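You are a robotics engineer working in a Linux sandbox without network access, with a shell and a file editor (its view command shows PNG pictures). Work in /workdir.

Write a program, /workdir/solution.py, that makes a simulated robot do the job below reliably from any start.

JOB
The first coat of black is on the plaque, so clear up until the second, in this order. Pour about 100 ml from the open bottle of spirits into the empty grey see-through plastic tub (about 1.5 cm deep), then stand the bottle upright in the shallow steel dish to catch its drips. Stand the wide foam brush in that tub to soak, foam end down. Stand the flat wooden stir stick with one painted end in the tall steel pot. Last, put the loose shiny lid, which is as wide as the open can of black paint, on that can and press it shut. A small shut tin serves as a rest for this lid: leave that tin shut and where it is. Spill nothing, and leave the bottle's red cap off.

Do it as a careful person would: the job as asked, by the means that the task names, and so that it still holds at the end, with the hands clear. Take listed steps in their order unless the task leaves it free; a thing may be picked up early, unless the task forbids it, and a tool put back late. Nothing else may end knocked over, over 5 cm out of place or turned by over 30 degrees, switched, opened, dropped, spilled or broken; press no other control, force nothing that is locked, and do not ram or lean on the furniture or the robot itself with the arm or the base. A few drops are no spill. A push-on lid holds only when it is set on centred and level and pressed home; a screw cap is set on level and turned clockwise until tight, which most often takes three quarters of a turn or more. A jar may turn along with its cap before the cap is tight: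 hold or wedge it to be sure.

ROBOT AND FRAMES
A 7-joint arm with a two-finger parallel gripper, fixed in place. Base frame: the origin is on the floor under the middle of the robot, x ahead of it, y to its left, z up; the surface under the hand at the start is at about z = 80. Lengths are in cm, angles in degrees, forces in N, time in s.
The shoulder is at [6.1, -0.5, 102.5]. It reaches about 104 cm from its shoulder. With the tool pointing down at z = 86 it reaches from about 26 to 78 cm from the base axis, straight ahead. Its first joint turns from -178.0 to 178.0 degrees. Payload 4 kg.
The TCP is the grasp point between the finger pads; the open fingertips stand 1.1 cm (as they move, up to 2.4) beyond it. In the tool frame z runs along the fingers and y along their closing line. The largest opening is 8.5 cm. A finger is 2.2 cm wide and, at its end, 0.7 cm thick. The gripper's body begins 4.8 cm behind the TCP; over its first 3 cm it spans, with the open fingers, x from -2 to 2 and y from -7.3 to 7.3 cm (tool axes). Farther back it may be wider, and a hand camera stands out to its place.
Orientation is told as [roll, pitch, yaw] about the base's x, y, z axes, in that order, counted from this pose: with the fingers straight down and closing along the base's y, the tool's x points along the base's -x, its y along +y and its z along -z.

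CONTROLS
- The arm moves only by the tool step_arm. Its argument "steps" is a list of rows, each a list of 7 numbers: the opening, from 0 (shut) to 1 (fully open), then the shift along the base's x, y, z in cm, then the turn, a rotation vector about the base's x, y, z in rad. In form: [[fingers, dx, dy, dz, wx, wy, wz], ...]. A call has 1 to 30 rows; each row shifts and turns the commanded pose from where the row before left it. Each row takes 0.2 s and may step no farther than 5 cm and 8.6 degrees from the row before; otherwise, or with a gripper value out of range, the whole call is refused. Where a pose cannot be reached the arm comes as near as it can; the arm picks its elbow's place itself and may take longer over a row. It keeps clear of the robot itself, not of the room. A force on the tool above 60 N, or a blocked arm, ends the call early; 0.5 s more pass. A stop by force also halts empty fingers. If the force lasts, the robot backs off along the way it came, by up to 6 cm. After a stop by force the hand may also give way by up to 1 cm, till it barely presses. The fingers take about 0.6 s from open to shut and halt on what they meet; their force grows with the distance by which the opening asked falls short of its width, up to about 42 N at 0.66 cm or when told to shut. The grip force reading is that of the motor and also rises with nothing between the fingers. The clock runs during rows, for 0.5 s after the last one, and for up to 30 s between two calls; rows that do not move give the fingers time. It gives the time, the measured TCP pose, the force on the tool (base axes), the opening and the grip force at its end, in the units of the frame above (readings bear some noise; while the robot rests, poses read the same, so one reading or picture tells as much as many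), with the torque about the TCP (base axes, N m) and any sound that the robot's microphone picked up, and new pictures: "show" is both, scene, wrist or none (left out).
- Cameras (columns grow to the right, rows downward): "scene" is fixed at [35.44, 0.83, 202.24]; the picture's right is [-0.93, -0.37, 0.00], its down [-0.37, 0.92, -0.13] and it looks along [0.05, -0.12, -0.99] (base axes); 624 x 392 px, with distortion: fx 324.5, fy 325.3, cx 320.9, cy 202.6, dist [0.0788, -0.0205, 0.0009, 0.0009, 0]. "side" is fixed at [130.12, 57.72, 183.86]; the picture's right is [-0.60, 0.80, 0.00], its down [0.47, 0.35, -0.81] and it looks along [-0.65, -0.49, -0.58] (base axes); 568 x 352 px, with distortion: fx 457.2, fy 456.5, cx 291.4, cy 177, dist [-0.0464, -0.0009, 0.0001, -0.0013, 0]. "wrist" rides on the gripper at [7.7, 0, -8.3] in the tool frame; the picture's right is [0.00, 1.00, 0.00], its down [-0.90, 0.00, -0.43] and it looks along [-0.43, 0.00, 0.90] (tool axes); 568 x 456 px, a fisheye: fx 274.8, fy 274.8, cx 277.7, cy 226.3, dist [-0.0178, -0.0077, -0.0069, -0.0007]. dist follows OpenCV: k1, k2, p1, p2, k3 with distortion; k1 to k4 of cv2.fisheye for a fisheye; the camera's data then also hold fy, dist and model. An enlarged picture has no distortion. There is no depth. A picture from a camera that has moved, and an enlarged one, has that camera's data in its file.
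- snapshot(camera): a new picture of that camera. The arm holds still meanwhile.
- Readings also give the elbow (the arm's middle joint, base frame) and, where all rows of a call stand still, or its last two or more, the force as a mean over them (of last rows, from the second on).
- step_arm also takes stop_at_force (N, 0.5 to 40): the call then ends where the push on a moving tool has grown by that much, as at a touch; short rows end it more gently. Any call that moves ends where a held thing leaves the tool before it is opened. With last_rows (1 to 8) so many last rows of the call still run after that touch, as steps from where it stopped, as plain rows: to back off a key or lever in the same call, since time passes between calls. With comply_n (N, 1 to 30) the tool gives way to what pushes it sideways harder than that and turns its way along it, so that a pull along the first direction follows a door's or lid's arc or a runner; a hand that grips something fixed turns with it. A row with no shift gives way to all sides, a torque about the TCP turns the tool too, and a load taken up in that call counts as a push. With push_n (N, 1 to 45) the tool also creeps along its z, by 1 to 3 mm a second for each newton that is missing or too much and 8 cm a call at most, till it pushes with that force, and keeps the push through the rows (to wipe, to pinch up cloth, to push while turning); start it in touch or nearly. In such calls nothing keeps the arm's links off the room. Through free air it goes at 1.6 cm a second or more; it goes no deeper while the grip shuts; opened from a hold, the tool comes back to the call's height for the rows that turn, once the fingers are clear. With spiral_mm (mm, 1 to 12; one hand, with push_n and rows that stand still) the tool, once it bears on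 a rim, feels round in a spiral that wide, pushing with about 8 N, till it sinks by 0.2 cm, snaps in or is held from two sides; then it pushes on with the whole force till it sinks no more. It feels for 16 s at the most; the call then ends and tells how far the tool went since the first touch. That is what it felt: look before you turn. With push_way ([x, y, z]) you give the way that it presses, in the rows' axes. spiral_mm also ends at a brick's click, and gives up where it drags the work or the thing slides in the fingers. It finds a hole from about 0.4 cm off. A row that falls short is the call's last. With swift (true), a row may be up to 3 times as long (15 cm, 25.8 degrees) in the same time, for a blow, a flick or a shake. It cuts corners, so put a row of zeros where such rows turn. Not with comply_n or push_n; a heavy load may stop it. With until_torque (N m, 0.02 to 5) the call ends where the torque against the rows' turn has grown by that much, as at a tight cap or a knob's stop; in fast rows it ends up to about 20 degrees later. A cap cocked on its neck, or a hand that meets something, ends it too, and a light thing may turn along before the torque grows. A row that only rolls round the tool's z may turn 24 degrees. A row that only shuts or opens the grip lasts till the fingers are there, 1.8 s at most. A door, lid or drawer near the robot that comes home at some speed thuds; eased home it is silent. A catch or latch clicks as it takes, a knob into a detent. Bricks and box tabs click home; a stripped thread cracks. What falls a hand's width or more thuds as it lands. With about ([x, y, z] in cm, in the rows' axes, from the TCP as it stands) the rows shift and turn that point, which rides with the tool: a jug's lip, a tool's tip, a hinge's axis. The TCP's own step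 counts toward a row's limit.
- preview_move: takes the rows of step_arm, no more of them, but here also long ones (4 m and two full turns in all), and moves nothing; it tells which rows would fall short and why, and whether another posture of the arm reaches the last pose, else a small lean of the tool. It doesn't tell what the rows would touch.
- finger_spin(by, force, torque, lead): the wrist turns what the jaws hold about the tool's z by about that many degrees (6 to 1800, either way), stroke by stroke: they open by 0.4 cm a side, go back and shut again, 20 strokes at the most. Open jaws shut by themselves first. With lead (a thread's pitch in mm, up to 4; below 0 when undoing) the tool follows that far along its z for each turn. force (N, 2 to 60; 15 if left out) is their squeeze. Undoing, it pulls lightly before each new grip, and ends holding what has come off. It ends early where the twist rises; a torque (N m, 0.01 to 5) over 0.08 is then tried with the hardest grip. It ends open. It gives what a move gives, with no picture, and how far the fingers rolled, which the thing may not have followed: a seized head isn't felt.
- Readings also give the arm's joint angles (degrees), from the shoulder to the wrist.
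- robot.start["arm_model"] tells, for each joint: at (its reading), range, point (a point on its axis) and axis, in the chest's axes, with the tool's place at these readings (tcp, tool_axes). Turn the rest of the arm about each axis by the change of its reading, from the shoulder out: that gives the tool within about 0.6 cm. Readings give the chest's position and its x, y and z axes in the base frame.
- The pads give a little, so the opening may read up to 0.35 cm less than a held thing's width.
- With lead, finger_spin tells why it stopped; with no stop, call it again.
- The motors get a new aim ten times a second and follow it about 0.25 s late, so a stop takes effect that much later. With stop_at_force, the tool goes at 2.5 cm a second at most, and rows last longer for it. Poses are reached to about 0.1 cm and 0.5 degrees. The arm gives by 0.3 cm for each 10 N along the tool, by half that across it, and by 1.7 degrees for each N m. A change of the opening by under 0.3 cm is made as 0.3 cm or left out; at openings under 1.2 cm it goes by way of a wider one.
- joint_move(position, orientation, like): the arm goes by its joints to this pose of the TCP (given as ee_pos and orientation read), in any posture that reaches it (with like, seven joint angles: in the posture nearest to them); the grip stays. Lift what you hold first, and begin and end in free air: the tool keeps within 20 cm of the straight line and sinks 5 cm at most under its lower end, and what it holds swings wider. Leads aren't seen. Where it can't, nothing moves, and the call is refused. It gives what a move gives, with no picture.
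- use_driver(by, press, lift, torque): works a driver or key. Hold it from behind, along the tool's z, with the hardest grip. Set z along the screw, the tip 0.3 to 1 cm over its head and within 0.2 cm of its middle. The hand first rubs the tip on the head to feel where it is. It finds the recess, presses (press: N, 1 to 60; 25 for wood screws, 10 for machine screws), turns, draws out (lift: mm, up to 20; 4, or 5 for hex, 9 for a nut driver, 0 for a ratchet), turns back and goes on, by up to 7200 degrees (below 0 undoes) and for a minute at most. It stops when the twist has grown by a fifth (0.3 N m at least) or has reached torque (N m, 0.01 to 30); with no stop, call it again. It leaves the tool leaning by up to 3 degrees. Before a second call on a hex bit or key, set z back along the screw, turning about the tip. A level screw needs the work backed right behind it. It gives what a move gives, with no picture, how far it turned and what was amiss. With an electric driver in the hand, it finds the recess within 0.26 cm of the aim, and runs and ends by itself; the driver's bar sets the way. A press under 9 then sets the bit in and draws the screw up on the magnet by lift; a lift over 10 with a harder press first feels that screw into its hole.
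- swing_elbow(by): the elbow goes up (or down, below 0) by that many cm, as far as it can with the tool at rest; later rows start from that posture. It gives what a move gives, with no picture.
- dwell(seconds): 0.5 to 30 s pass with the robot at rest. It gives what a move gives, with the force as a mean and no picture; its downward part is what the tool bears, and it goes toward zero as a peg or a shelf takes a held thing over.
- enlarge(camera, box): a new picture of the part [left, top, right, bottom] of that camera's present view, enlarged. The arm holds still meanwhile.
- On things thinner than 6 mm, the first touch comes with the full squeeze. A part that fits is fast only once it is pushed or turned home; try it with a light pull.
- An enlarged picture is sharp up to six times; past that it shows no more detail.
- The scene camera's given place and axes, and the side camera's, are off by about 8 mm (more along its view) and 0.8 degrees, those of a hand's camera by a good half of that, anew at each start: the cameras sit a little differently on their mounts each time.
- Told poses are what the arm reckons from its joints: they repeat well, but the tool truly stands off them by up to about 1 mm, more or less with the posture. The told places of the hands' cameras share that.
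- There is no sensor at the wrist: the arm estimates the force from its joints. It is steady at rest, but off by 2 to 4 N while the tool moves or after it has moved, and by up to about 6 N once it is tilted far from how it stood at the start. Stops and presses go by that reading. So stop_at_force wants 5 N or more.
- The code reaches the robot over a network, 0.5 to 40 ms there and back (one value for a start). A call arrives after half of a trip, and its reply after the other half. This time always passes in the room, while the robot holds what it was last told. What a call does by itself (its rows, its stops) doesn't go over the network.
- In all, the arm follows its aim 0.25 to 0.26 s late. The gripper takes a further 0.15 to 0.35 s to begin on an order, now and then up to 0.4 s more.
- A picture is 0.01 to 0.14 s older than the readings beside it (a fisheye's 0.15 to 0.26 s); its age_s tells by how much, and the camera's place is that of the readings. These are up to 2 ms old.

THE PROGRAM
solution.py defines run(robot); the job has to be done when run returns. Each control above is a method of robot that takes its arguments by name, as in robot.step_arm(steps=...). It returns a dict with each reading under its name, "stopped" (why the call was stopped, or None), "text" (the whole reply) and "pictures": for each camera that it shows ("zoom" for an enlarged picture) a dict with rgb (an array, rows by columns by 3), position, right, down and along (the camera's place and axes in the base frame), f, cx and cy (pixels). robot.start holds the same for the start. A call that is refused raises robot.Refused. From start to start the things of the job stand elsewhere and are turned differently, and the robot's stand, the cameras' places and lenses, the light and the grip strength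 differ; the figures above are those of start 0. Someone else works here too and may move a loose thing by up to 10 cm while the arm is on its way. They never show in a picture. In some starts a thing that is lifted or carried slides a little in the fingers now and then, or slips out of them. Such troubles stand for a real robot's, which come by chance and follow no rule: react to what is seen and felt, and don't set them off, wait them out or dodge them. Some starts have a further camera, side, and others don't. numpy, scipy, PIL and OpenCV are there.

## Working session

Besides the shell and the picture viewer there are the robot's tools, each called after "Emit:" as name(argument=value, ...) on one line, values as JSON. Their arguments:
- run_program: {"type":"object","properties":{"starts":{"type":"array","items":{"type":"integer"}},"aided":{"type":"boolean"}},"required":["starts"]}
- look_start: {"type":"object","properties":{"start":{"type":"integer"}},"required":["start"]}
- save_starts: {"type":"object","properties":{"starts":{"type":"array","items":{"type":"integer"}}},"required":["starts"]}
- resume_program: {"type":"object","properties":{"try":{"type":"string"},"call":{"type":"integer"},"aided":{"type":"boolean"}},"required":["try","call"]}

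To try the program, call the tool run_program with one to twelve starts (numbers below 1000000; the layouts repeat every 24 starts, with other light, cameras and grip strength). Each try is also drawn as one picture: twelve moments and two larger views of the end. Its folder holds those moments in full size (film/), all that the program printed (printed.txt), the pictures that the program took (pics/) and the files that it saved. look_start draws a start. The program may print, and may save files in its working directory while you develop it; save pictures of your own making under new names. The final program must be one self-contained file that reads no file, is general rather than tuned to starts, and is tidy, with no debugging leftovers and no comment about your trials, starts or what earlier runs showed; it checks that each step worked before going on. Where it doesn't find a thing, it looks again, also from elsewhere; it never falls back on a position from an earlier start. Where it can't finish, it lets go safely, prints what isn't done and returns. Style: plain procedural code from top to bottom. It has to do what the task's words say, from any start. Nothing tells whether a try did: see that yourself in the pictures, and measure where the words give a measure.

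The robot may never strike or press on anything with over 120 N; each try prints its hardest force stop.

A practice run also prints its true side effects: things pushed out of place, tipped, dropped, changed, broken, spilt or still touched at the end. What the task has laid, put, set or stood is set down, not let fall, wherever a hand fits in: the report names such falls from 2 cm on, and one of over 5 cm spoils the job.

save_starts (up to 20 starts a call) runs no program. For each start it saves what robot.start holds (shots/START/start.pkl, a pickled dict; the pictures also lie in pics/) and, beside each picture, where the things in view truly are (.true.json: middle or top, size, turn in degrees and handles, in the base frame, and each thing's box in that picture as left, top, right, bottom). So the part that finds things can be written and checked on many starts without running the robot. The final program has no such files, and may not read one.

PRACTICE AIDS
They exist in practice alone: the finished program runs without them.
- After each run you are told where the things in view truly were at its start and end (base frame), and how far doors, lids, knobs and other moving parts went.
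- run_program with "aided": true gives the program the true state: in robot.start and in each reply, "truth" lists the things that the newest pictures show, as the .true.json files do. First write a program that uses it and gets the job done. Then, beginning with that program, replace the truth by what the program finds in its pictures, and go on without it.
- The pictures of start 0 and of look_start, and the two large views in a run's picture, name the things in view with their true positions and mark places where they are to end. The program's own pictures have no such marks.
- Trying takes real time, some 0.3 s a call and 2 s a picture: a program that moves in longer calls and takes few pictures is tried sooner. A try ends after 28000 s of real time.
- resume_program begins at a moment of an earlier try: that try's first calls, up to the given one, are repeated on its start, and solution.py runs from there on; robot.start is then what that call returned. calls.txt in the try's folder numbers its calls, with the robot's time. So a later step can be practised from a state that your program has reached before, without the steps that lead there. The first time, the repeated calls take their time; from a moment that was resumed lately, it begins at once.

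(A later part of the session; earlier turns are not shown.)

```bash
cd /workdir && cat src/d_bottle.py src/d_stand.py src/d_lid.py src/x_dev.py src/e11.py
```

```text
# ---------------------------------------------------------------- ways to handle the bottle

BOTTLE_GRIP = 9.5       # how high on the bottle the fingers hold it
BOTTLE_DIP = 12.0
CARRY = 12.5            # how high the bottle's foot is carried
# By tilt: the height of the bottle's mouth over the table, and how far it stays short of the tub's middle.
POUR_TILTS = [0, 30, 50, 65, 78, 90, 110]
POUR_HEIGHTS = [36.8, 32.0, 25.5, 20.0, 15.5, 13.6, 12.6]
POUR_SHORT = [12.0, 6.0, 3.0, 1.8, 1.5, 1.5, 1.5]
BOTTLE_BALLS = np.vstack([OPEN_FINGERS, [
    (*(aimed(0, BOTTLE_DIP).T @ UP * (height - BOTTLE_GRIP)), radius)
    for height, radius in ((3.0, 4.3), (6.5, 4.2), (10.5, 4.2), (14.5, 4.0), (19, 2.8), (23, 1.9))]])


def bottle_grips(*_):
    options = []
    for offset in range(-105, 106, 15):
        hold = point(things["bottle"], BOTTLE_GRIP), aimed(bearing(things["bottle"]) + offset, BOTTLE_DIP)
        ready = shifted(backed(hold, 11), 2 * UP)
        above = shifted(ready, 10 * UP)
        lifted = shifted(hold, CARRY * UP)
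        options.append({"hold": hold, "ready": ready, "lifted": lifted, "legs": [
            leg([above] + line(above, ready), OPEN_FINGERS),
            leg(line(ready, hold) + line(hold, lifted), OPEN_FINGERS, ["bottle"])]})
    return options


def pour_pose(heading, side, tilt):
    """The pose that tilts the bottle to one side of the heading, with its mouth over the tub."""
    tilted = turn(level(heading), -side * tilt)
    mouth = (point(things["tub"], np.interp(tilt, POUR_TILTS, POUR_HEIGHTS))
             - level(heading + 90 * side) * np.interp(tilt, POUR_TILTS, POUR_SHORT))
    return mouth - tilted @ UP * (BULK["bottle"][1] - BOTTLE_GRIP), tilted @ aimed(heading, BOTTLE_DIP)


def pours(start, _):
    options = []
    for heading in bearing(things["tub"]) + np.arange(-105, 106, 15):
        for side in (-1, 1):
            tilting = [pour_pose(heading, side, tilt) for tilt in range(0, 101, 10)]
            options += [{"heading": heading, "side": side, "cost": rise / 10,
                         "legs": [leg(carried(start, tilting[0], rise), BOTTLE_BALLS, ["bottle"]),
                                  leg(tilting[1:] + tilting[-2::-1], BOTTLE_BALLS, ["bottle", "tub"])]}
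                        for rise in (0, 7)]
    return options


def bottle_stands(start, _):
    options = []
    for offset in range(-150, 151, 15):
        stood = point(things["dish"], 0.4 + BOTTLE_GRIP), aimed(bearing(things["dish"]) + offset, BOTTLE_DIP)
        above, clear = (point(stood[0], CARRY + BOTTLE_GRIP), stood[1]), backed(stood, 8)
        options += [{"stood": stood, "above": above, "cost": rise / 10, "legs": [
            leg(carried(start, above, rise), BOTTLE_BALLS, ["bottle"]),
            leg(line(above, stood) + line(stood, clear), OPEN_FINGERS, ["bottle", "dish"])]} for rise in (0, 7)]
    return options


# ---------------------------------------------------------------- ways to handle the brush and the stick

# "holds" (along it, from its middle) and "dips" are the ways to grip it. The fingers are opened to "around"
# and asked to shut to "squeeze". It is stood with its tip "aside" of the vessel's middle, leaning by "lean",
# and then settles at a slant of about "slant".
LONG = {"brush": {"around": 4.0, "squeeze": 0.0, "holds": (-4, -6.5, -2.5), "dips": (55, 70, 90),
                  "into": "tub", "aside": 0.0, "lean": 9.0, "slant": 37.0},
        "stick": {"around": 4.2, "squeeze": 2.2, "holds": (-4, -2, -6, -8, 0, -10, -12, 1.5), "dips": (90, 75),
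                  "into": "pot", "aside": 0.8, "lean": 12.0, "slant": 33.0}}
FLOOR = 0.3   # the height of the floor of the tub and of the pot


def finger_balls(gap):
    return SHUT_FINGERS[[0, 0, 1, 2]] + np.outer([1, -1, 0.7, -0.7], [0, gap / 2, 0, 0])


def lowest_corner(axes, gap):
    """From the TCP to the lowest edge of the fingertips."""
    return finger_reach(gap) * axes[:, 2] - 1.1 * axes[:, 0] * np.sign(np.round(axes[2, 0], 2))


def long_grips(name, *_):
    shape, middle, along = LONG[name], things[name]["middle"], things[name]["along"]
    fingers, options = finger_balls(shape["around"]), []
    for rank, where in enumerate(shape["holds"]):
        for steepness, dip in enumerate(shape["dips"]):
            for roll in (0, 180):
                axes, spot = aimed(heading_of(along), dip, roll), middle + along * where
                depth = max(spot[2] - TABLE - 1.3, 0.0)
                hold = point(spot, depth + 0.1) - lowest_corner(axes, 2 * BARS[name]["half"]), axes
                ready, lifted = shifted(hold, 10 * UP), shifted(hold, 14 * UP)
                options.append({"hold": hold, "ready": ready, "lifted": lifted, "on table": depth == 0,
                                "cost": 0.3 * rank + 0.8 * steepness + roll / 400,
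                                "held": {"middle": axes.T @ (middle - hold[0]), "along": axes.T @ along},
                                "legs": [leg([lifted, ready], fingers, [name]),
                                         leg(line(ready, hold) + line(hold, lifted), fingers, [name, "boards"])]})
    return options


def long_balls(name, held):
    bar = BARS[name]
    return np.vstack([SHUT_FINGERS, [
        (*(held["middle"] + held["along"] * s), bar["broad"] + 0.5 if s > bar["to"] else 1.6)
        for s in np.linspace(bar["from"] + 1, bar["tip"] - 1.5, 9)]])


def leaning(name, heading, slant):
    """The middle and the direction of the brush or stick where it leans on its vessel's rim."""
    radius, height, _ = CIRCLES[LONG[name]["into"]][0]
    rim = point(things[LONG[name]["into"]], height) + level(heading) * (radius - 0.5)
    along = turn(level(heading + 90), slant) @ -UP
    return rim + along * ((height - FLOOR) / -along[2] - BARS[name]["tip"]), along


def bar_cylinders(name, middle, along):
    """Cylinders that cover the brush or stick."""
    spots = middle + np.outer(np.linspace(BARS[name]["from"] + 1, BARS[name]["to"], 4), along)
    return [(x, y, 2.8, z + (1.5 if z > TABLE + 3 else 0.5)) for x, y, z in spots]


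def long_stands(name, _, held):
    """Options to stand the held thing in its vessel, leaning away from the hand or towards it."""
    shape, vessel = LONG[name], things[LONG[name]["into"]]
    own = [held["along"], unit(np.cross(held["along"], np.cross([0, 1, 0], held["along"])))]
    later = [things["lid"], things["can"], (things["lid"] + things["can"]) / 2,
             things["lid"] - 15 * level(bearing(things["lid"]))[:2], things["can"] - 15 * level(bearing(things["can"]))[:2]]
    if name == "brush":
        later += [things["stick"]["middle"] + things["stick"]["along"] * s for s in (-9, -4)]
    options = []
    for heading in range(0, 360, 15):
        across = level(heading + 90)
        down = turn(across, shape["lean"]) @ -UP
        butt = bar_cylinders(name, *leaning(name, heading, shape["slant"]))[0]
        crowding = sum(np.exp(-apart(butt, place) / 8) for place in later)
        for side in (-1, 1):
            axes = Rotation.align_vectors([down, side * across], own)[0].as_matrix()
            tip = axes @ (held["middle"] + BARS[name]["tip"] * held["along"])
            stood = point(vessel, FLOOR) + level(heading) * shape["aside"] - tip, axes
            above = shifted(stood, (BULK[shape["into"]][1] + 3.5) * UP)
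            towards_hand = axes[:, 2] @ level(heading) < 0
            options.append({"stood": stood, "above": above, "heading": heading,
                            "cost": 4 * crowding + 0.8 * towards_hand, "legs": [
                                leg([shifted(above, 3 * UP), above], long_balls(name, held), [name]),
                                leg(line(above, stood) + line(stood, backed(stood, 7)),
                                    finger_balls(shape["around"] + 1), [name])]})
    return options


# ---------------------------------------------------------------- ways to handle the lid

LID_RADIUS = 5.15
LID_REST = 7.85         # the height of the lid's middle on the tin
LID_HALF = 0.35         # half its thickness
CAN_TOP = 10.9
LID_BITE = 1.15         # how far the fingertips reach over the lid's edge
LID_SHORT = 1.9         # how far short of the can's middle the lid is set down, for the lower finger
LID_GAP = 2.6           # how wide the fingers open round its edge


def lid_balls(held):
    return np.vstack([SHUT_FINGERS, [(*(held + 3.2 * np.array([np.cos(a), 0, np.sin(a)])), 2.3)
                                     for a in np.radians(range(0, 360, 60))]])


def lid_grips(*_):
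    options, beyond = [], LID_RADIUS - LID_BITE + finger_reach(2 * LID_HALF)
    for offset in range(-165, 166, 10):
        for roll in (-90, 90):
            axes = aimed(bearing(things["lid"]) + offset, 0, roll)
            hold = backed((point(things["lid"], LID_REST), axes), beyond)
            ready = backed(hold, 4)
            above, lifted = shifted(ready, 10 * UP), shifted(hold, 6 * UP)
            options.append({"hold": hold, "ready": ready, "lifted": lifted, "held": np.array([0, 0, beyond]), "legs": [
                leg([above] + line(above, ready), SHUT_FINGERS),
                leg(line(ready, hold) + line(hold, lifted), SHUT_FINGERS, ["lid", "tin"])]})
    return options


def lid_sets(start, held):
    """Options to lay the lid on the can's rim, short of its middle, and to slide it home from there."""
    options = []
    for offset in range(-90, 91, 15):
        heading = bearing(things["can"]) + offset
        axes = aimed(heading, 0, -90 * np.sign(start[1][2, 1]))
        laid = point(things["can"], CAN_TOP + LID_HALF) - level(heading) * LID_SHORT - axes @ held, axes
        above = shifted(laid, 3 * UP)
        beside = shifted(backed(above, 9), 2 * UP)
        home = backed((point(things["can"], CAN_TOP + 1.0), axes), LID_RADIUS + finger_reach(0))
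        options += [{"laid": laid, "above": above, "home": home, "cost": rise / 20, "legs": [
            leg(carried(start, beside, rise), lid_balls(held), ["lid", "tin"]),
            leg(line(beside, above), lid_balls(held), ["lid", "can"]),
            leg([laid, backed(laid, 3), home, backed(home, 3)], SHUT_FINGERS, ["lid", "can"])]} for rise in (1, 11, 21)]
    return options


def lid_presses(*_):
    """Options to set the shut fingertips on the middle of the lid."""
    options = []
    for dip in (90, 70, 55, 40):
        for offset in range(-90, 91, 30):
            axes = aimed(bearing(things["can"]) + offset, dip)
            touch = point(things["can"], CAN_TOP + 0.3) - lowest_corner(axes, 0), axes
            above = shifted(touch, 12 * UP)
            options.append({"touch": touch, "above": above, "cost": abs(dip - 70) / 20, "legs": [
                leg([above], SHUT_FINGERS), leg(line(above, touch), SHUT_FINGERS, ["can", "lid"])]})
    return options

import pickle, sys, time, json, os
LOG=[]; TR={}
NAMES={'spirits bottle':'bottle','rinsing tub':'tub','steel parts dish':'dish','dish':'dish','brush pot':'pot','black enamel can':'can','black enamel can lid':'lid','small enamel tin':'tin','lid':'cap','wide foam brush':'brush','stir stick':'stick','turntable tray':'turntable'}
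STD={'time_s','ee_pos','orientation','contact_force','ft_torque','finger_gap','gripper_force','joint angles','elbow','chest position','chest axes','truth','pictures','text','stopped','mean force',"joints allow a turn about the tool's z of"}
def eat(r):
    for t in r.get('truth') or []:
        TR[t['name']]=t
def truth_things(tr=None):
    for n,t in (tr or TR).items():
        k=NAMES.get(n)
        if k is None: continue
        c=np.array(t.get('centre') or t['top'],float)
        if k in('brush','stick'): things[k]={'middle':c[:2],'heading':t['yaw']}
        elif k=='turntable': in_way['clutter']=[(c[0],c[1],13,87)]
        else: things[k]=c[:2]
    if 'lid' in things and 'tin' not in things: things['tin']=things['lid']
class Spy:
    def __init__(s,robot): s.r=robot; s.start=robot.start; s.Refused=robot.Refused; s.n=0; eat(robot.start)
    def __getattr__(s,name):
        def f(**kw):
            try: r=getattr(s.r,name)(**kw)
            except s.Refused as e: CALLS.write(f'REFUSED {name} {str(kw)[:400]} {e}\n'); raise
            s.n+=1; eat(r)
            LOG.append((s.n,name,kw,{k:v for k,v in r.items() if k!='pictures'}))
            if 'ee_pos' in r:
                ex={k[:90]:str(v)[:120] for k,v in r.items() if k not in STD}
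                CALLS.write(f"{s.n} {name} t={r['time_s']} p={r['ee_pos']} o={r['orientation']} F={r.get('mean force',r['contact_force'])} gap={r['finger_gap']} g={r['gripper_force']} q={[round(x) for x in r['joint angles']]} {r['stopped'] or ''} {ex or ''}\n")
            return r
        return f
def dev_start(robot):
    global CALLS
    sys.stdout=open('out.txt','w',buffering=1); CALLS=open('spy.txt','w',buffering=1)
    np.set_printoptions(suppress=True,precision=2,linewidth=160)
    if 'arm_model' not in robot.start: robot.start['arm_model']=pickle.load(open('/workdir/shots/0/start.pkl','rb'))['arm_model']
    return Spy(robot)
def dev_setup(robot):
    robot=dev_start(robot); arm['robot']=robot; load_model(robot.start); noted(robot.start); arm['aim']=arm['pose']; arm['opening']=1.0 if robot.start['gripper_force']<5 and robot.start['finger_gap']>.5 else 0.0
    return robot
def dump(): pickle.dump(LOG,open('log.pkl','wb'))
def brief(tag=''):
    r=arm['reply']; print(tag,r['time_s'],r['ee_pos'],'F',r.get('mean force',r['contact_force']),'T',r['ft_torque'],'gap',r['finger_gap'],r['gripper_force'],r['stopped'] or '',{k:v for k,v in r.items() if k not in STD} or '')
def dproject(c,P):
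    d=np.asarray(P,float)-c['position']; x,y,z=d@c['right'],d@c['down'],d@c['along']
    x,y=x/z,y/z; r2=x*x+y*y; k=c.get('dist')
    if c.get('model')=='fisheye':
        r=np.sqrt(r2)+1e-9; t=np.arctan(r); s=t*(1+k[0]*t**2+k[1]*t**4+k[2]*t**6+k[3]*t**8)/r; x,y=x*s,y*s
    elif k is not None:
        s=1+k[0]*r2+k[1]*r2**2+k[4]*r2**3; x,y=x*s+2*k[2]*x*y+k[3]*(r2+2*x*x),y*s+k[2]*(r2+2*y*y)+2*k[3]*x*y
    return np.stack([c['cx']+c['f']*x,c['cy']+c.get('fy',c['f'])*y],-1)
def snap(c='wrist'): return arm['robot'].snapshot(camera=c)['pictures'][c]
FIX={}
def dzoom(name,P,half):
    if name=='wrist': c=snap()
    else:
        if name not in FIX: FIX[name]=snap(name)
        c=FIX[name]
    u,v=dproject(c,P); h=half*c['f']/np.linalg.norm(np.array(P)-c['position']); H,W=c['rgb'].shape[:2]
    try: return arm['robot'].enlarge(camera=name,box=[int(max(0,u-h)),int(max(0,v-h*.7)),int(min(W,u+h)),int(min(H,v+h*.7))])['pictures']['zoom']
    except arm['robot'].Refused as e: print('zoom refused',e)
def offline(n):
    import glob
    s=pickle.load(open(f'/workdir/shots/{n}/start.pkl','rb')); tr={}
    for m in (n,n+24,n-24):
        for f in glob.glob(f'/workdir/shots/{m}/pics/*true.json'):
            for t in json.load(open(f))['things']: tr.setdefault(t['name'],t)
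    things.clear(); in_way.clear(); load_model(s); noted(s); arm['aim']=arm['pose']; truth_things(tr)
    if 'lid' not in things: things['lid']=things['tin']=np.array([26.9,-26.9])
    return s,tr
def loadpic(f):
    f=f.replace('.png',''); c=json.load(open(f+'.json'))
    for k in('position','right','down','along','dist'):
        if k in c: c[k]=np.array(c[k],float)
    c['rgb']=np.ascontiguousarray(cv2.imread(f+'.png')[:,:,::-1]); return c
def circ(c,r,h,n=90):
    a=np.linspace(0,2*np.pi,n,endpoint=False); return np.stack([c[0]+r*np.cos(a),c[1]+r*np.sin(a),np.full(n,TABLE+h)],-1)
def draw(c,sets,sc=2,proj=None):
    im=cv2.resize(np.ascontiguousarray(c['rgb'][:,:,::-1]),None,fx=sc,fy=sc,interpolation=cv2.INTER_CUBIC)
    cols=[(0,0,255),(0,255,0),(255,0,0),(0,255,255),(255,0,255),(255,255,0)]
    for i,P in enumerate(sets):
        for u,v in ((proj or dproject)(c,P).reshape(-1,2)+.5)*sc-.5:
            if np.isfinite(u+v) and abs(u)+abs(v)<1e5: cv2.circle(im,(int(round(u)),int(round(v))),1,cols[i%6],-1)
    return im
real_run=run
def run(robot):
    import traceback
    robot=dev_start(robot)
    def wrap(name):
        f=globals()[name]
        def g(*a,**k):
            t=time.process_time(); CALLS.write(f'# {name} {a[:1] if a and isinstance(a[0],str) else ""}\n')
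            r=f(*a,**k)
            if name=='plan': print('plan',a[1],round(r['total'],1),'idx',r['index'],f'{time.process_time()-t:.1f}s')
            if name=='survey': print({k:(np.round(v,2) if k not in BARS else v) for k,v in things.items()},mounts['wrist'],len(in_way['boards']))
            if name=='peek': print('peeked',a[0])
            pickle.dump((things,in_way,mounts,seen,tub,{k:v for k,v in arm.items() if k not in('robot','reply')}),open(f'state_{robot.n}.pkl','wb')) if name in STEPS else 0
            return r
        globals()[name]=g
    STEPS=('survey','pour','stand_bottle','stand_long','lay_lid','recover')
    for n in STEPS+('plan','peek','find','approach','bring','press_lid','grip'): wrap(n)
    try: real_run(robot)
    except Exception: print(traceback.format_exc()[-1500:])
```

```bash
cd /workdir && cat src/c_1cam.py src/c_2round.py src/c_3find.py
```

```text
# ---------------------------------------------------------------- cameras

# How each camera truly sits on its mount: a shift (cm) and a turn (rad) in its own axes.
mounts = {camera: np.zeros(6) for camera in ("wrist", "scene", "side")}
WRIST_CAMERA = np.array([7.7, 0.0, -8.3])
CORNERS = np.array([(x, y, z) for x in (-1, 1) for y in (-1, 1) for z in (-1, 1)], float)
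BALL = 1.1 * np.vstack([CORNERS / np.sqrt(3), np.eye(3), -np.eye(3)])


def project(view, points, mount=None):
    """The pixels at which a view shows these points; those out of its field lie far outside it."""
    mount = mounts[view["camera"]] if mount is None else mount
    local = ((points - view["position"]) @ view["axes"].T - mount[:3]) @ cv2.Rodrigues(mount[3:])[0]
    x, y, z = np.moveaxis(local, -1, 0)
    k, aside = view.get("dist"), np.hypot(x, y) + 1e-9
    angle = np.arctan2(aside, z)
    if view.get("model") == "fisheye":
        scale = angle * np.polyval([*k[::-1], 1.0], angle ** 2) / aside
        x, y = x * scale, y * scale
    else:
        x, y = x / np.maximum(z, 1e-3), y / np.maximum(z, 1e-3)
        if k is not None:
            r2 = np.minimum(x * x + y * y, 2.0)
            scale = np.polyval([k[4], k[1], k[0], 1.0], r2)
            x, y = (x * scale + 2 * k[2] * x * y + k[3] * (r2 + 2 * x * x),
                    y * scale + 2 * k[3] * x * y + k[2] * (r2 + 2 * y * y))
    pixels = np.stack([view["cx"] + view["f"] * x, view["cy"] + view.get("fy", view["f"]) * y], -1)
    return np.where((angle < 1.45)[..., None], pixels.clip(-5e3, 5e3), -1e4)


def finger_reach(gap):
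    """How far the fingertips stand beyond the TCP at this gap."""
    return 2.4 - 5.7 + np.sqrt(5.7 ** 2 - (min(gap, 8.5) / 2 - 0.63) ** 2)


def robot_parts(camera):
    """Sets of points whose hulls cover the parts of the robot that this camera may have in view."""
    tcp, tool = arm["pose"]
    if camera == "wrist":
        half, tip = arm["reply"]["finger_gap"] / 2, finger_reach(arm["reply"]["finger_gap"])
        boxes = [[(0, 0, -9.0, 2.4, 4.2, 2.7)]]
        for side in (-1, 1):
            knuckle = (0, side * (half + 1.8), tip - 5.7, 1.9, 1.5, 0.9)
            boxes += [[(0, side * (half + 0.55), tip - 2.2, 1.3, 0.75, 2.4)],
                      [(0, side * (half + 1.0), tip - 3.6, 1.3, 1.2, 0.9), knuckle],
                      [knuckle, (0, side * 3.8, -8.5, 2.0, 3.0, 0.9)]]
        return [tcp + np.vstack([CORNERS * box[3:] + box[:3] for box in part]) @ tool.T for part in boxes]
    points = chain(arm["joints"][None])[2][0]
    links = [(points[1], points[3], 6.0), (points[3], points[5], 5.5), (points[5], tcp - 8 * tool[:, 2], 5.0),
             (tcp + tool @ [0, -4, -3], tcp + tool @ [0, 4, -3], 2.8),
             (tcp + tool @ [7, 0, -10], tcp + tool @ [4, 0, -16], 3.5)]
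    links += [(point((x, y), 10), np.array([x, y, min(top, 170.0)]), radius) for x, y, radius, top in STAND]
    return [np.vstack([end + BALL * radius for end in ends]) for *ends, radius in links]


def masked(view, parts):
    """The view without what these sets of points cover."""
    clear = view["clear"].copy()
    for part in parts:
        pixels = project(view, part)
        pixels = pixels[pixels[:, 0] > -1e4].astype(np.int32)
        if len(pixels) > 2:
            cv2.fillConvexPoly(clear, cv2.convexHull(pixels), 0.0)
    return dict(view, clear=clear)


def as_view(picture, camera, white=None):
    """A picture with its colours as shares of the table's white, and a mask of where the room shows."""
    rgb = np.asarray(picture["rgb"], np.float32)
    view = dict(picture, camera=camera, position=np.array(picture["position"], float),
                axes=np.array([picture[key] for key in ("right", "down", "along")], float),
                clear=np.ones(rgb.shape[:2], np.float32))
    if camera == "wrist":
        view["position"] = arm["pose"][0] + arm["pose"][1] @ WRIST_CAMERA
    if view.get("model") == "fisheye":
        rows, columns = np.indices(rgb.shape[:2])
        view["clear"][np.hypot(columns - view["cx"], rows - view["cy"]) > view["f"]] = 0
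    view = masked(view, robot_parts(camera))
    if white is None:
        shown = rgb[view["clear"] > 0]
        palest = shown.min(1)
        white = np.median(shown[palest >= np.percentile(palest, 80)], 0)
    return dict(view, white=white, colour=rgb / white)


def sampled(view, points):
    """The colours that a view shows at a grid of points, and whether it shows each of them."""
    pixels = project(view, points).astype(np.float32)
    return (cv2.remap(view["colour"], pixels, None, cv2.INTER_CUBIC, borderMode=cv2.BORDER_REPLICATE).clip(0),
            cv2.remap(view["clear"], pixels, None, cv2.INTER_LINEAR) > 0.99)


def plane(middle, half, step, height):
    """A square grid of points at a height over the table; x grows with the column, y with the row."""
    offsets = step * np.arange(-round(half / step), round(half / step) + 1)
    return point(middle, height) + np.stack([*np.meshgrid(offsets, offsets), 0 * np.outer(offsets, offsets)], -1)


def ring(place, radius, height, count=72):
    angles = np.linspace(0, 2 * np.pi, count, endpoint=False)
    return point(place, height) + radius * np.stack([np.cos(angles), np.sin(angles), 0 * angles], -1)


# ---------------------------------------------------------------- seeing round things

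# The circles (radius, height, side) that each shows: all round (0), on the near side (1) or the far one (-1).
CIRCLES = {"turntable": [(13.15, 7.2, 0), (12.15, 7.5, 0)],
           "dish": [(7.4, 4.03, 0)],
           "bottle": [(3.78, 13.75, 0), (3.72, 1.75, 1), (1.7, 21.65, 0), (1.33, 24.1, 0)],
           "can": [(5.42, 10.8, -1), (5.35, 8.9, 1), (4.22, 10.8, 0)],
           "pot": [(3.87, 10.5, 0), (3.9, 0.0, 1)],
           "tub": [(4.97, 9.45, 0), (4.95, 0.2, 1)],
           "lid": [(5.1, 8.13, 0), (4.5, 8.15, 0)],
           "cap": [(1.72, 2.1, 0)]}
WALLS = {"bottle": (3.78, 2.0, 13.7), "can": (5.35, 0.5, 10.8), "pot": (3.88, 0.0, 10.5), "tub": (4.95, 0.5, 9.4)}


def edge_field(colour, shown, blur, power):
    """For each pixel the edge's strength, as a vector at twice the angle of its normal."""
    soft = cv2.GaussianBlur(np.sqrt(colour + 0.02), (0, 0), blur)
    slopes = (cv2.Sobel(soft, cv2.CV_32F, 1, 0) + 1j * cv2.Sobel(soft, cv2.CV_32F, 0, 1)) * (blur / 3.2)
    field = (slopes ** 2).mean(2) / ((np.abs(slopes) ** 2).mean(2) + 0.03 ** 2) ** power
    field *= cv2.erode(shown.astype(np.uint8), np.ones((5, 5), np.uint8))
    return np.dstack([field.real, field.imag]).astype(np.float32)


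def stencil(starts, ends, half):
    """A template for edge_field, made from short strokes given in pixels about its middle."""
    strokes = (ends - starts) @ [1, 1j]
    values = -strokes ** 2 / (np.abs(strokes) + 1e-9)
    columns, rows = (np.rint((starts + ends) / 2).astype(int) + half).clip(0, 2 * half).T
    template = np.zeros((2 * half + 1, 2 * half + 1, 2), np.float32)
    np.add.at(template, (rows, columns), np.column_stack([values.real, values.imag]))
    return template / float(np.abs(values).sum())


def outline(circles, wall, place, eye):
    """Short strokes (their starts and ends) along the edges that a round thing shows to an eye."""
    lines = []
    for radius, height, side in circles:
        points = ring(place, radius, height, int(radius * 80))
        facing = ((points - point(place, height)) * (eye - points)).sum(1)
        lines.append(np.stack([points, np.roll(points, 1, 0)])[:, side * facing >= 0])
    if wall and apart(eye, place) > wall[0] + 1:
        spread = np.degrees(np.arccos(wall[0] / apart(eye, place)))
        for side in (-1, 1):
            foot = point(place, 0) + wall[0] * level(heading_of(eye[:2] - place) + side * spread)
            points = foot + np.outer(np.arange(wall[1], wall[2], 0.08), UP)
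            lines.append(np.stack([points[:-1], points[1:]]))
    return np.concatenate(lines, 1)


def eye_of(view):
    return view["position"] + mounts[view["camera"]][:3] @ view["axes"]


def peak_of(scores):
    """The column and row of the highest score, between pixels; None if it lies on the border."""
    row, column = np.unravel_index(scores.argmax(), scores.shape)
    if not (0 < row < scores.shape[0] - 1 and 0 < column < scores.shape[1] - 1):
        return None
    triples = np.array([scores[row, column - 1:column + 2], scores[row - 1:row + 2, column]])
    return np.array([column, row]) + 0.5 * (triples @ [-1, 0, 1]) / (triples @ [-1, 2, -1] + 1e-12)


def sighting(view, name, place, reach, circles=None):
    """Slide a thing's outline over a view, within reach of its place. Gives the best fit, or None."""
    eye, step = eye_of(view), 0.07
    height = (circles or CIRCLES[name])[0][1]
    middle = point(place, height)
    ahead, distance = unit(middle - eye), np.linalg.norm(middle - eye)
    across = unit(np.cross(ahead, view["axes"][1]))
    sides = np.array([across, np.cross(ahead, across)])
    strokes = outline(circles or CIRCLES[name], None if circles else WALLS.get(name), place, eye) - eye
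    if (strokes @ ahead).min() < 0.3 * distance or ahead @ view["axes"][2] < 0.3 or ahead[2] > -0.33:
        return None
    strokes = strokes @ sides.T * (distance / step / (strokes @ ahead))[..., None]
    half, slide = int(np.abs(strokes).max()) + 1, int(reach / step) + 1
    offsets = step * np.arange(-half - slide, half + slide + 1)
    colour, shown = sampled(view, middle + np.stack(np.meshgrid(offsets, offsets), -1) @ sides)
    template = stencil(*strokes, half)
    share = float((np.linalg.norm(template, axis=2) * shown[slide:-slide, slide:-slide]).sum())
    if share < 0.5:
        return None
    grain = distance / view["f"]
    field = edge_field(colour, shown, max(1.2, 0.4 * grain / step), 0.75)
    scores = cv2.matchTemplate(field, template, cv2.TM_CCORR)
    peak = peak_of(scores)
    if peak is None:
        return None
    return {"view": {key: value for key, value in view.items() if key not in ("rgb", "colour", "clear")},
            "name": name, "height": height, "score": float(scores.max()) / share, "share": share, "grain": grain,
            "pixel": project(view, middle + (peak - slide) * step @ sides),
            "doubt": np.hypot(0.3, 0.05 / grain) / share}


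# The colours that each shows: kind, inner and outer radius, height, and the share of it to expect there.
LOOKS = {"turntable": [("wood", 12.0, 13.0, 7.2, 0.7)],
         "dish": [("grey", 5.5, 7.0, 4.0, 0.4)],
         "bottle": [("blue", 3.3, 4.1, 13.2, 0.25), ("red", 1.2, 2.0, 21.7, 0.2),
                    ("pale", 4.5, 8.0, 0.0, 0.3)],
         "can": [("black", 0.0, 5.2, 10.8, 0.5)],
         "pot": [("dark", 0.0, 3.4, 10.5, 0.7)],
         "tub": [("grey", 0.0, 4.5, 9.45, 0.8), ("even", 0.0, 4.0, 9.45, 0.8)],
         "lid": [("bright", 0.0, 4.0, 8.1, 0.15), ("uneven", 2.5, 4.4, 8.1, 0.5)],
         "cap": [("red", 0.0, 1.3, 2.1, 0.8), ("pale", 2.5, 4.0, 0.0, 0.4)]}
GREYS = {"black": (-9, 0.22), "dark": (0.04, 0.45), "grey": (0.33, 0.78), "pale": (0.6, 9), "bright": (0.8, 9)}
# The least likeness at which each counts as found, and the least score of an outline that clearly fits.
LIKELY = {"turntable": 0.45, "dish": 0.45, "bottle": 0.12, "can": 0.5, "pot": 0.5, "tub": 0.42, "lid": 0.42, "cap": 0.4}
CLEAR = {"dish": 0.18, "bottle": 0.12, "can": 0.2, "pot": 0.18, "tub": 0.14, "lid": 0.18}
COARSE = 0.3


def between(values, low, high):
    """From 0 at low to 1 at high."""
    return np.clip((values - low) / (high - low), 0.0, 1.0)


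def tint(colour, kind):
    """How much each pixel is of this kind, from 0 to 1."""
    red, green, blue = cv2.split(colour)
    grey = (red + green + blue) / 3
    if kind == "red":
        return between((red - np.maximum(green, blue)) / (red + 0.1), 0.1, 0.35)
    if kind == "blue":
        return between((blue - red) / (blue + 0.1), 0.12, 0.3)
    if kind == "warm":
        return between((red - blue) / (red + 0.1), 0.1, 0.22) * between(green / (red + 0.01), 0.5, 0.6)
    if kind == "wood":
        return tint(colour, "warm") * between((green - blue) / (red + 0.01), 0.56, 0.48)
    if kind == "pale wood":
        return between(red - blue, 0.03, 0.2) * between((red - blue) / (red + 0.1), 0.55, 0.45)
    if kind in ("even", "uneven"):
        range_ = cv2.morphologyEx(cv2.blur(grey, (2, 2)), cv2.MORPH_GRADIENT, np.ones((3, 3), np.uint8))
        return between(range_, *((0.09, 0.05) if kind == "even" else (0.05, 0.09)))
    low, high = GREYS[kind]
    plain = between((np.abs(red - green) + np.abs(green - blue)) / (grey + 0.15), 0.35, 0.25)
    return plain * between(grey, low - 0.04, low + 0.04) * between(grey, high + 0.04, high - 0.04)


def likeness(view, name, middle, half):
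    """Maps of how well the thing would fit at each place about the middle, and of how well that shows."""
    radius, height, _ = CIRCLES[name][0]
    grid = plane(middle, half, COARSE, height)
    colour, shown = sampled(view, grid)
    size = int(radius / COARSE) + 2
    circle = ring((0, 0), radius / COARSE, 0, 400)[:, :2]
    template = stencil(circle, np.roll(circle, 1, 0), size)
    field = edge_field(colour, shown, 1.0, 1.0)
    edges = sum(cv2.filter2D(field[..., k], -1, template[..., k]) for k in (0, 1))
    share = cv2.filter2D(shown.astype(np.float32), -1, np.linalg.norm(template, axis=2))
    score = edges / np.maximum(share, 0.6)
    distances = COARSE * np.hypot(*(np.indices(template.shape[:2]) - size))
    for kind, inner, outer, at, expected in LOOKS[name]:
        if abs(at - height) > 0.1:
            colour, shown = sampled(view, plane(middle, half, COARSE, at))
        band = ((distances >= inner) & (distances <= outer)).astype(np.float32)
        found, room = cv2.split(cv2.filter2D(np.dstack([tint(colour, kind) * shown, shown]), -1, band / band.sum()))
        score *= 0.25 + 0.75 * np.minimum(found / np.maximum(room, 0.3) / expected, 1.0)
    rays = eye_of(view) - grid
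    return score, between(share, 0.45, 0.9) * between(rays[..., 2] / np.linalg.norm(rays, axis=2), 0.3, 0.7)


def search(views, name, middle, half, slack):
    """The places about the middle where the views best agree on the thing, with their scores."""
    total, weights = 0.0, 0.3
    for view in views:
        score, weight = likeness(view, name, middle, half)
        size = 2 * round(slack * (1 if view["camera"] == "wrist" else 2) / COARSE) + 1
        spread = cv2.dilate(score, cv2.getStructuringElement(cv2.MORPH_ELLIPSE, (size, size)))
        total, weights = total + weight * cv2.GaussianBlur(spread, (0, 0), size / 5), weights + weight
    scores = total / weights
    peaks = (scores == ndimage.maximum_filter(scores, 15)) & (scores > 0.05)
    places = plane(middle, half, COARSE, 0)[peaks][:, :2]
    return sorted(zip(scores[peaks], places), key=lambda pair: -pair[0])


def misfit(sight, place, mount=None):
    return (project(sight["view"], point(place, sight["height"]), mount) - sight["pixel"]) / sight["doubt"]


def softened(errors):
    """Rows of errors, with the large ones counting for less."""
    return (errors / (1 + (errors ** 2).sum(1, keepdims=True) / 4) ** 0.35).ravel()


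def place_from(sights, near):
    """The place that best fits these sightings of one thing."""
    return optimize.least_squares(lambda place: softened(np.array([misfit(sight, place) for sight in sights])), near).x


def pinned(views, name, place, reach):
    """Fit a thing's outline to the views, from within reach of a place. Gives the place and the sightings."""
    sights = []
    for reach in (reach, 0.6):
        sights = [sighting(view, name, place, reach) for view in views]
        sights = [sight for sight in sights if sight and sight["score"] > 0.6 * CLEAR[name]]
        if not sights:
            break
        place = place_from(sights, place)
    return place, sights


def evidence(sights):
    """How surely these sightings show the thing: above 1 is sure."""
    shares = [sight["share"] for sight in sights]
    return sum(sight["score"] / CLEAR[sight["name"]] * share for sight, share in zip(sights, shares)) / (sum(shares) + 0.15)


def is_free(name, place):
    """Whether the thing could stand there, clear of the other round things."""
    mates = {name, {"lid": "tin", "bottle": "dish", "dish": "bottle"}.get(name)}
    return all(apart(place, things[other]) > 0.7 * (CIRCLES[name][0][0] + radius)
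               for other, (radius, _) in BULK.items() if other in things and other not in mates)


def spotted(views, name):
    """The place and the sightings of a round thing, where it stood or a little way off; None if not seen."""
    last = things[name]
    moved = [place for score, place in search(views, name, last, 20, 0.3)
             if score > 0.6 * LIKELY[name] and apart(place, last) < 14 and is_free(name, place)]
    fits = [pinned(views, name, last, 0.6)] + [pinned(views, name, place, 3.0) for place in moved[:2]]
    best = max(fits, key=lambda fit: evidence(fit[1]) * (1.0 if apart(fit[0], last) < 0.7 else 0.85))
    return best if evidence(best[1]) > 1 else None


def calibrate(sights, places):
    """Fit the cameras' mounts and the things' places to the sightings. Gives the places."""
    spread = np.array([0.35, 0.35, 0.8, 0.007, 0.007, 0.005]) * np.array([[1.0], [1.7], [1.7]])

    def unpacked(values):
        return dict(zip(mounts, values[:18].reshape(3, 6) * spread)), dict(zip(places, values[18:].reshape(-1, 2)))

    def misfits(values):
        fits, spots = unpacked(values)
        errors = [misfit(sight, spots[sight["name"]], fits[sight["view"]["camera"]]) for sight in sights]
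        return np.concatenate([softened(np.array(errors)), values[:18]])

    first = np.concatenate([(np.array(list(mounts.values())) / spread).ravel(), *places.values()])
    fits, spots = unpacked(optimize.least_squares(misfits, first, max_nfev=25, ftol=1e-4).x)
    mounts.update(fits)
    return spots
```

```bash
cd /workdir && cat src/c_4long.py; ls runs | tail -5; cat fake.py; cat t_data.py
```

```text
# ---------------------------------------------------------------- seeing the brush and the stick

# Along each, from its middle: where the bare wood begins and ends, and where the black part ends;
# half the width of the wood and of the black part; the height and the rise (cm per cm) as it lies.
BARS = {"brush": {"from": -9.2, "to": 5.3, "tip": 11.8, "half": 0.55, "broad": 3.7, "height": 0.8, "rise": 0.03},
        "stick": {"from": -15.0, "to": 6.5, "tip": 15.0, "half": 1.3, "broad": 1.3, "height": 0.3, "rise": 0.0}}


def standing_parts():
    return [np.vstack([ring(things[name], radius, at, 12) for at in (0, height)])
            for name, (radius, height) in BULK.items() if name in things and name != "cap"]


def table_maps(views, middle, half):
    """Maps of the table's pale wood, warm colours, black and any wood, as the views show it together."""
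    grid, total, weights = plane(middle, half, COARSE, 0.5), 0.0, 1e-3
    for view in views:
        colour, shown = sampled(masked(view, standing_parts()), grid)
        rays = eye_of(view) - grid
        distance = np.linalg.norm(rays, axis=2)
        weight = (shown * np.minimum(view["f"] * rays[..., 2] / distance ** 2, 6.0) ** 2)[..., None]
        kinds = [tint(colour, "pale wood"), tint(colour, "warm"), between(colour.max(2), 0.6, 0.35), tint(colour, "wood")]
        total, weights = total + weight * np.dstack(kinds), weights + weight
    return (total / weights).astype(np.float32)


def bar_search(maps, name, middle):
    """The best score, middle and direction for the brush or stick lying on the table."""
    bar = BARS[name]
    spots = np.argwhere(cv2.blur(maps[..., 0], (2, 2)) - 0.5 * cv2.blur(maps[..., 1], (21, 21)) > 0.25)[:, ::-1]
    if not len(spots):
        return 0.0, None, None
    spots = spots[::len(spots) // 5000 + 1].astype(np.float32)
    centre = (bar["from"] + bar["to"]) / 2
    wood, black = np.linspace(bar["from"] + 0.5, bar["to"] - 0.5, 12), np.linspace(bar["to"] + 1, bar["tip"] - 1, 4)
    inner, outer = bar["half"] - 0.5, bar["half"] + 0.8
    probes = [[(s, t) for s in lengths for t in widths] for lengths, widths in (
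        (wood, (-inner, inner)), (wood, (outer,)), (wood, (-outer,)),
        (black, (0.7 - bar["broad"], bar["broad"] - 0.7)), ((bar["from"] - 1, bar["to"] + 1), (-inner, inner)))]
    best = 0.0, None, None
    for heading in range(0, 360, 3):
        axes = np.array([level(heading), level(heading + 90)])[:, :2]
        inside, left, right, tip, ends = (
            cv2.remap(maps, spots[:, None] + ((np.array(part) - [centre, 0]) @ axes / COARSE).astype(np.float32),
                      None, cv2.INTER_LINEAR).mean(1) for part in probes)
        scores = (inside[:, 0] - np.maximum(left[:, 1], right[:, 1]) - 0.3 * ends[:, 0]) * (0.3 + 0.7 * tip[:, 2])
        if scores.max() > best[0]:
            place = middle + (spots[scores.argmax()] - len(maps) // 2) * COARSE - centre * axes[0]
            best = float(scores.max()), point(place, bar["height"]), unit(level(heading) + bar["rise"] * UP)
    return best


def bar_scores(view, wood, name, middles, alongs, flat):
    """For each pose of the brush or stick: how well its wood stands out in a view, and how much shows."""
    bar = BARS[name]
    across = np.cross(alongs, flat if name == "stick" else eye_of(view) - middles)
    across /= np.linalg.norm(across, axis=1, keepdims=True)
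    edges = [(s, side * bar["half"], 0, side) for s in np.linspace(bar["from"] + 0.6, bar["to"] - 0.6, 12)
             for side in (-1, 1)]
    edges += [(bar[end], t * bar["half"], way, 0) for end, way in (("from", -1), ("to", 1)) for t in (-0.4, 0, 0.4)]
    edges = np.array(edges)
    probes = edges[:, :2] + np.array([[-0.12, -0.3, -0.5], [0.12, 0.3, 0.5]])[..., None, None] * edges[:, 2:]
    points = middles[:, None] + probes.reshape(-1, 2) @ np.stack([alongs, across], 1)
    values, shown = (part.reshape(len(middles), 2, -1) for part in sampled(dict(view, colour=wood), points))
    shown = shown.all(1)
    return ((values[:, 0] - values[:, 1]) * shown).mean(1), shown.mean(1)


def bar_fit(views, name, middle, along, moves, flat=UP):
    """Fit the pose of the brush or stick to the views. Gives the score, the middle and the direction.

    Each row of moves is a way in which it may be off: a shift of its middle and one of its direction.
    """
    views = [view for view in views
             if bar_scores(view, view["clear"], name, middle[None], along[None], flat)[1][0] > 0.25]
    if not views:
        return 0.0, middle, along
    woods = [tint(view["colour"], "pale wood") for view in views]
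    weights = [min(view["f"] / np.linalg.norm(eye_of(view) - middle), 15.0) for view in views]
    chance = np.random.default_rng(0)
    mean, spread = np.zeros(len(moves)), np.eye(len(moves))
    for _ in range(12):
        amounts = chance.multivariate_normal(mean, spread, 400)
        changes = amounts @ moves
        middles, alongs = middle + changes[:, :3], along + changes[:, 3:]
        alongs /= np.linalg.norm(alongs, axis=1, keepdims=True)
        found, shown = sum(weight * np.array(bar_scores(view, wood, name, middles, alongs, flat))
                           for view, wood, weight in zip(views, woods, weights))
        scores = found / np.maximum(shown, 0.5 * sum(weights))
        best = np.argsort(0.002 * (amounts ** 2).sum(1) - scores)[:40]
        mean, spread = amounts[best].mean(0), 1.5 * np.cov(amounts[best].T)
    change = mean @ moves
    return float(scores[best].mean()), middle + change[:3], unit(along + change[3:])


def free_moves(along, across, slide, aside, swing, heave, tilt):
    """Moves for bar_fit: shifts along, across and square to both, and turns to the last two sides."""
    square, none = np.cross(along, across), np.zeros(3)
    return np.array([np.concatenate(pair) for pair in (
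        (slide * along, none), (aside * across, none), (none, swing * across),
        (heave * square, none), (none, tilt * square))])


def boards_in(maps, middle):
    """Low cylinders that cover the boards and plaques in the table's maps."""
    wide = cv2.morphologyEx((maps[..., 3] > 0.5).astype(np.uint8), cv2.MORPH_CLOSE, np.ones((5, 5), np.uint8))
    depth = ndimage.distance_transform_edt(ndimage.binary_fill_holes(wide)) * COARSE
    grid, cylinders = plane(middle, len(maps) // 2 * COARSE, COARSE, 0)[..., :2], []
    depth[np.linalg.norm(grid - arm["shoulder"][:2], axis=2) > 85] = 0
    while depth.max() > 2.0 and len(cylinders) < 10:
        centre, radius = grid.reshape(-1, 2)[depth.argmax()], depth.max()
        cylinders.append((*centre, radius + 0.5, TABLE + 4.0))
        depth[np.linalg.norm(grid - centre, axis=2) < radius + 0.5] = 0
    return cylinders
018_start68
018_start69
018_start70
018_start71
018_start75
# a stand-in robot that replays survey pictures, to shake out plain errors
from t_data import *
import traceback
n=int(sys.argv[1]); M,P,T=load(n); A=views_of(M)
V=[v for v in A if v['tag'].startswith('survey') and (v['camera']=='wrist' or v['tag']=='survey4')]+[v for v in A if v['camera']=='side']
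arm['held']=None; t0=time.time()
print(identify(V),time.time()-t0); print(things); print(in_way); print(P)
t0=time.time(); refresh(V[-3:]); print('refresh',time.time()-t0)
t0=time.time(); print(sight('stick',V[-3:]),things['stick'],time.time()-t0)
from dev import *
import glob
np.set_printoptions(suppress=True,precision=2,linewidth=170)
DATA={int(f.split('start')[1].split('/')[0]):f for f in sorted(glob.glob('runs/01[78]_start*/meta.pkl'))}
def load(n):
    M=pickle.load(open(DATA[n],'rb')); s=pickle.load(open(DATA[n].replace('meta','start'),'rb'))
    things.clear(); in_way.clear(); load_model(s); noted(s); arm['aim']=arm['pose']
    tr={}
    for m in M: tr.update(m[3])
    T={}
    for k,t in tr.items():
        if k in NAMES: T[NAMES[k]]=t
    return M,{k:np.array(t.get('centre') or t['top'])[:2] for k,t in T.items()},T
GAPS={'bottle':8.5,'lid':2.6,'brush':4.2,'stick':4.2}
def views_of(M):
    V=[]
    for tag,cam,pic,tr,q,pose,t in M:
        arm['joints']=q; arm['pose']=pose; arm['reply']={'finger_gap':GAPS.get(tag.split('_')[0],8.5)}
        v=as_view(pic,cam); v['tag']=tag; v['truth']=tr; V.append(v)
    return V
def tile(ims,cols,f='/tmp/m.png'):
    H=max(i.shape[0] for i in ims); W=max(i.shape[1] for i in ims)
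    ims=[np.pad(i,((0,H-i.shape[0]),(0,W-i.shape[1]),(0,0))) for i in ims]
    while len(ims)%cols: ims.append(ims[0]*0)
    cv2.imwrite(f,np.vstack([np.hstack(ims[i:i+cols]) for i in range(0,len(ims),cols)]))
def u8(c,txt=None):
    im=np.ascontiguousarray((c[...,::-1]*215).clip(0,255).astype(np.uint8))
    if txt: cv2.putText(im,txt,(2,11),0,.38,(0,0,255),1)
    return im
```

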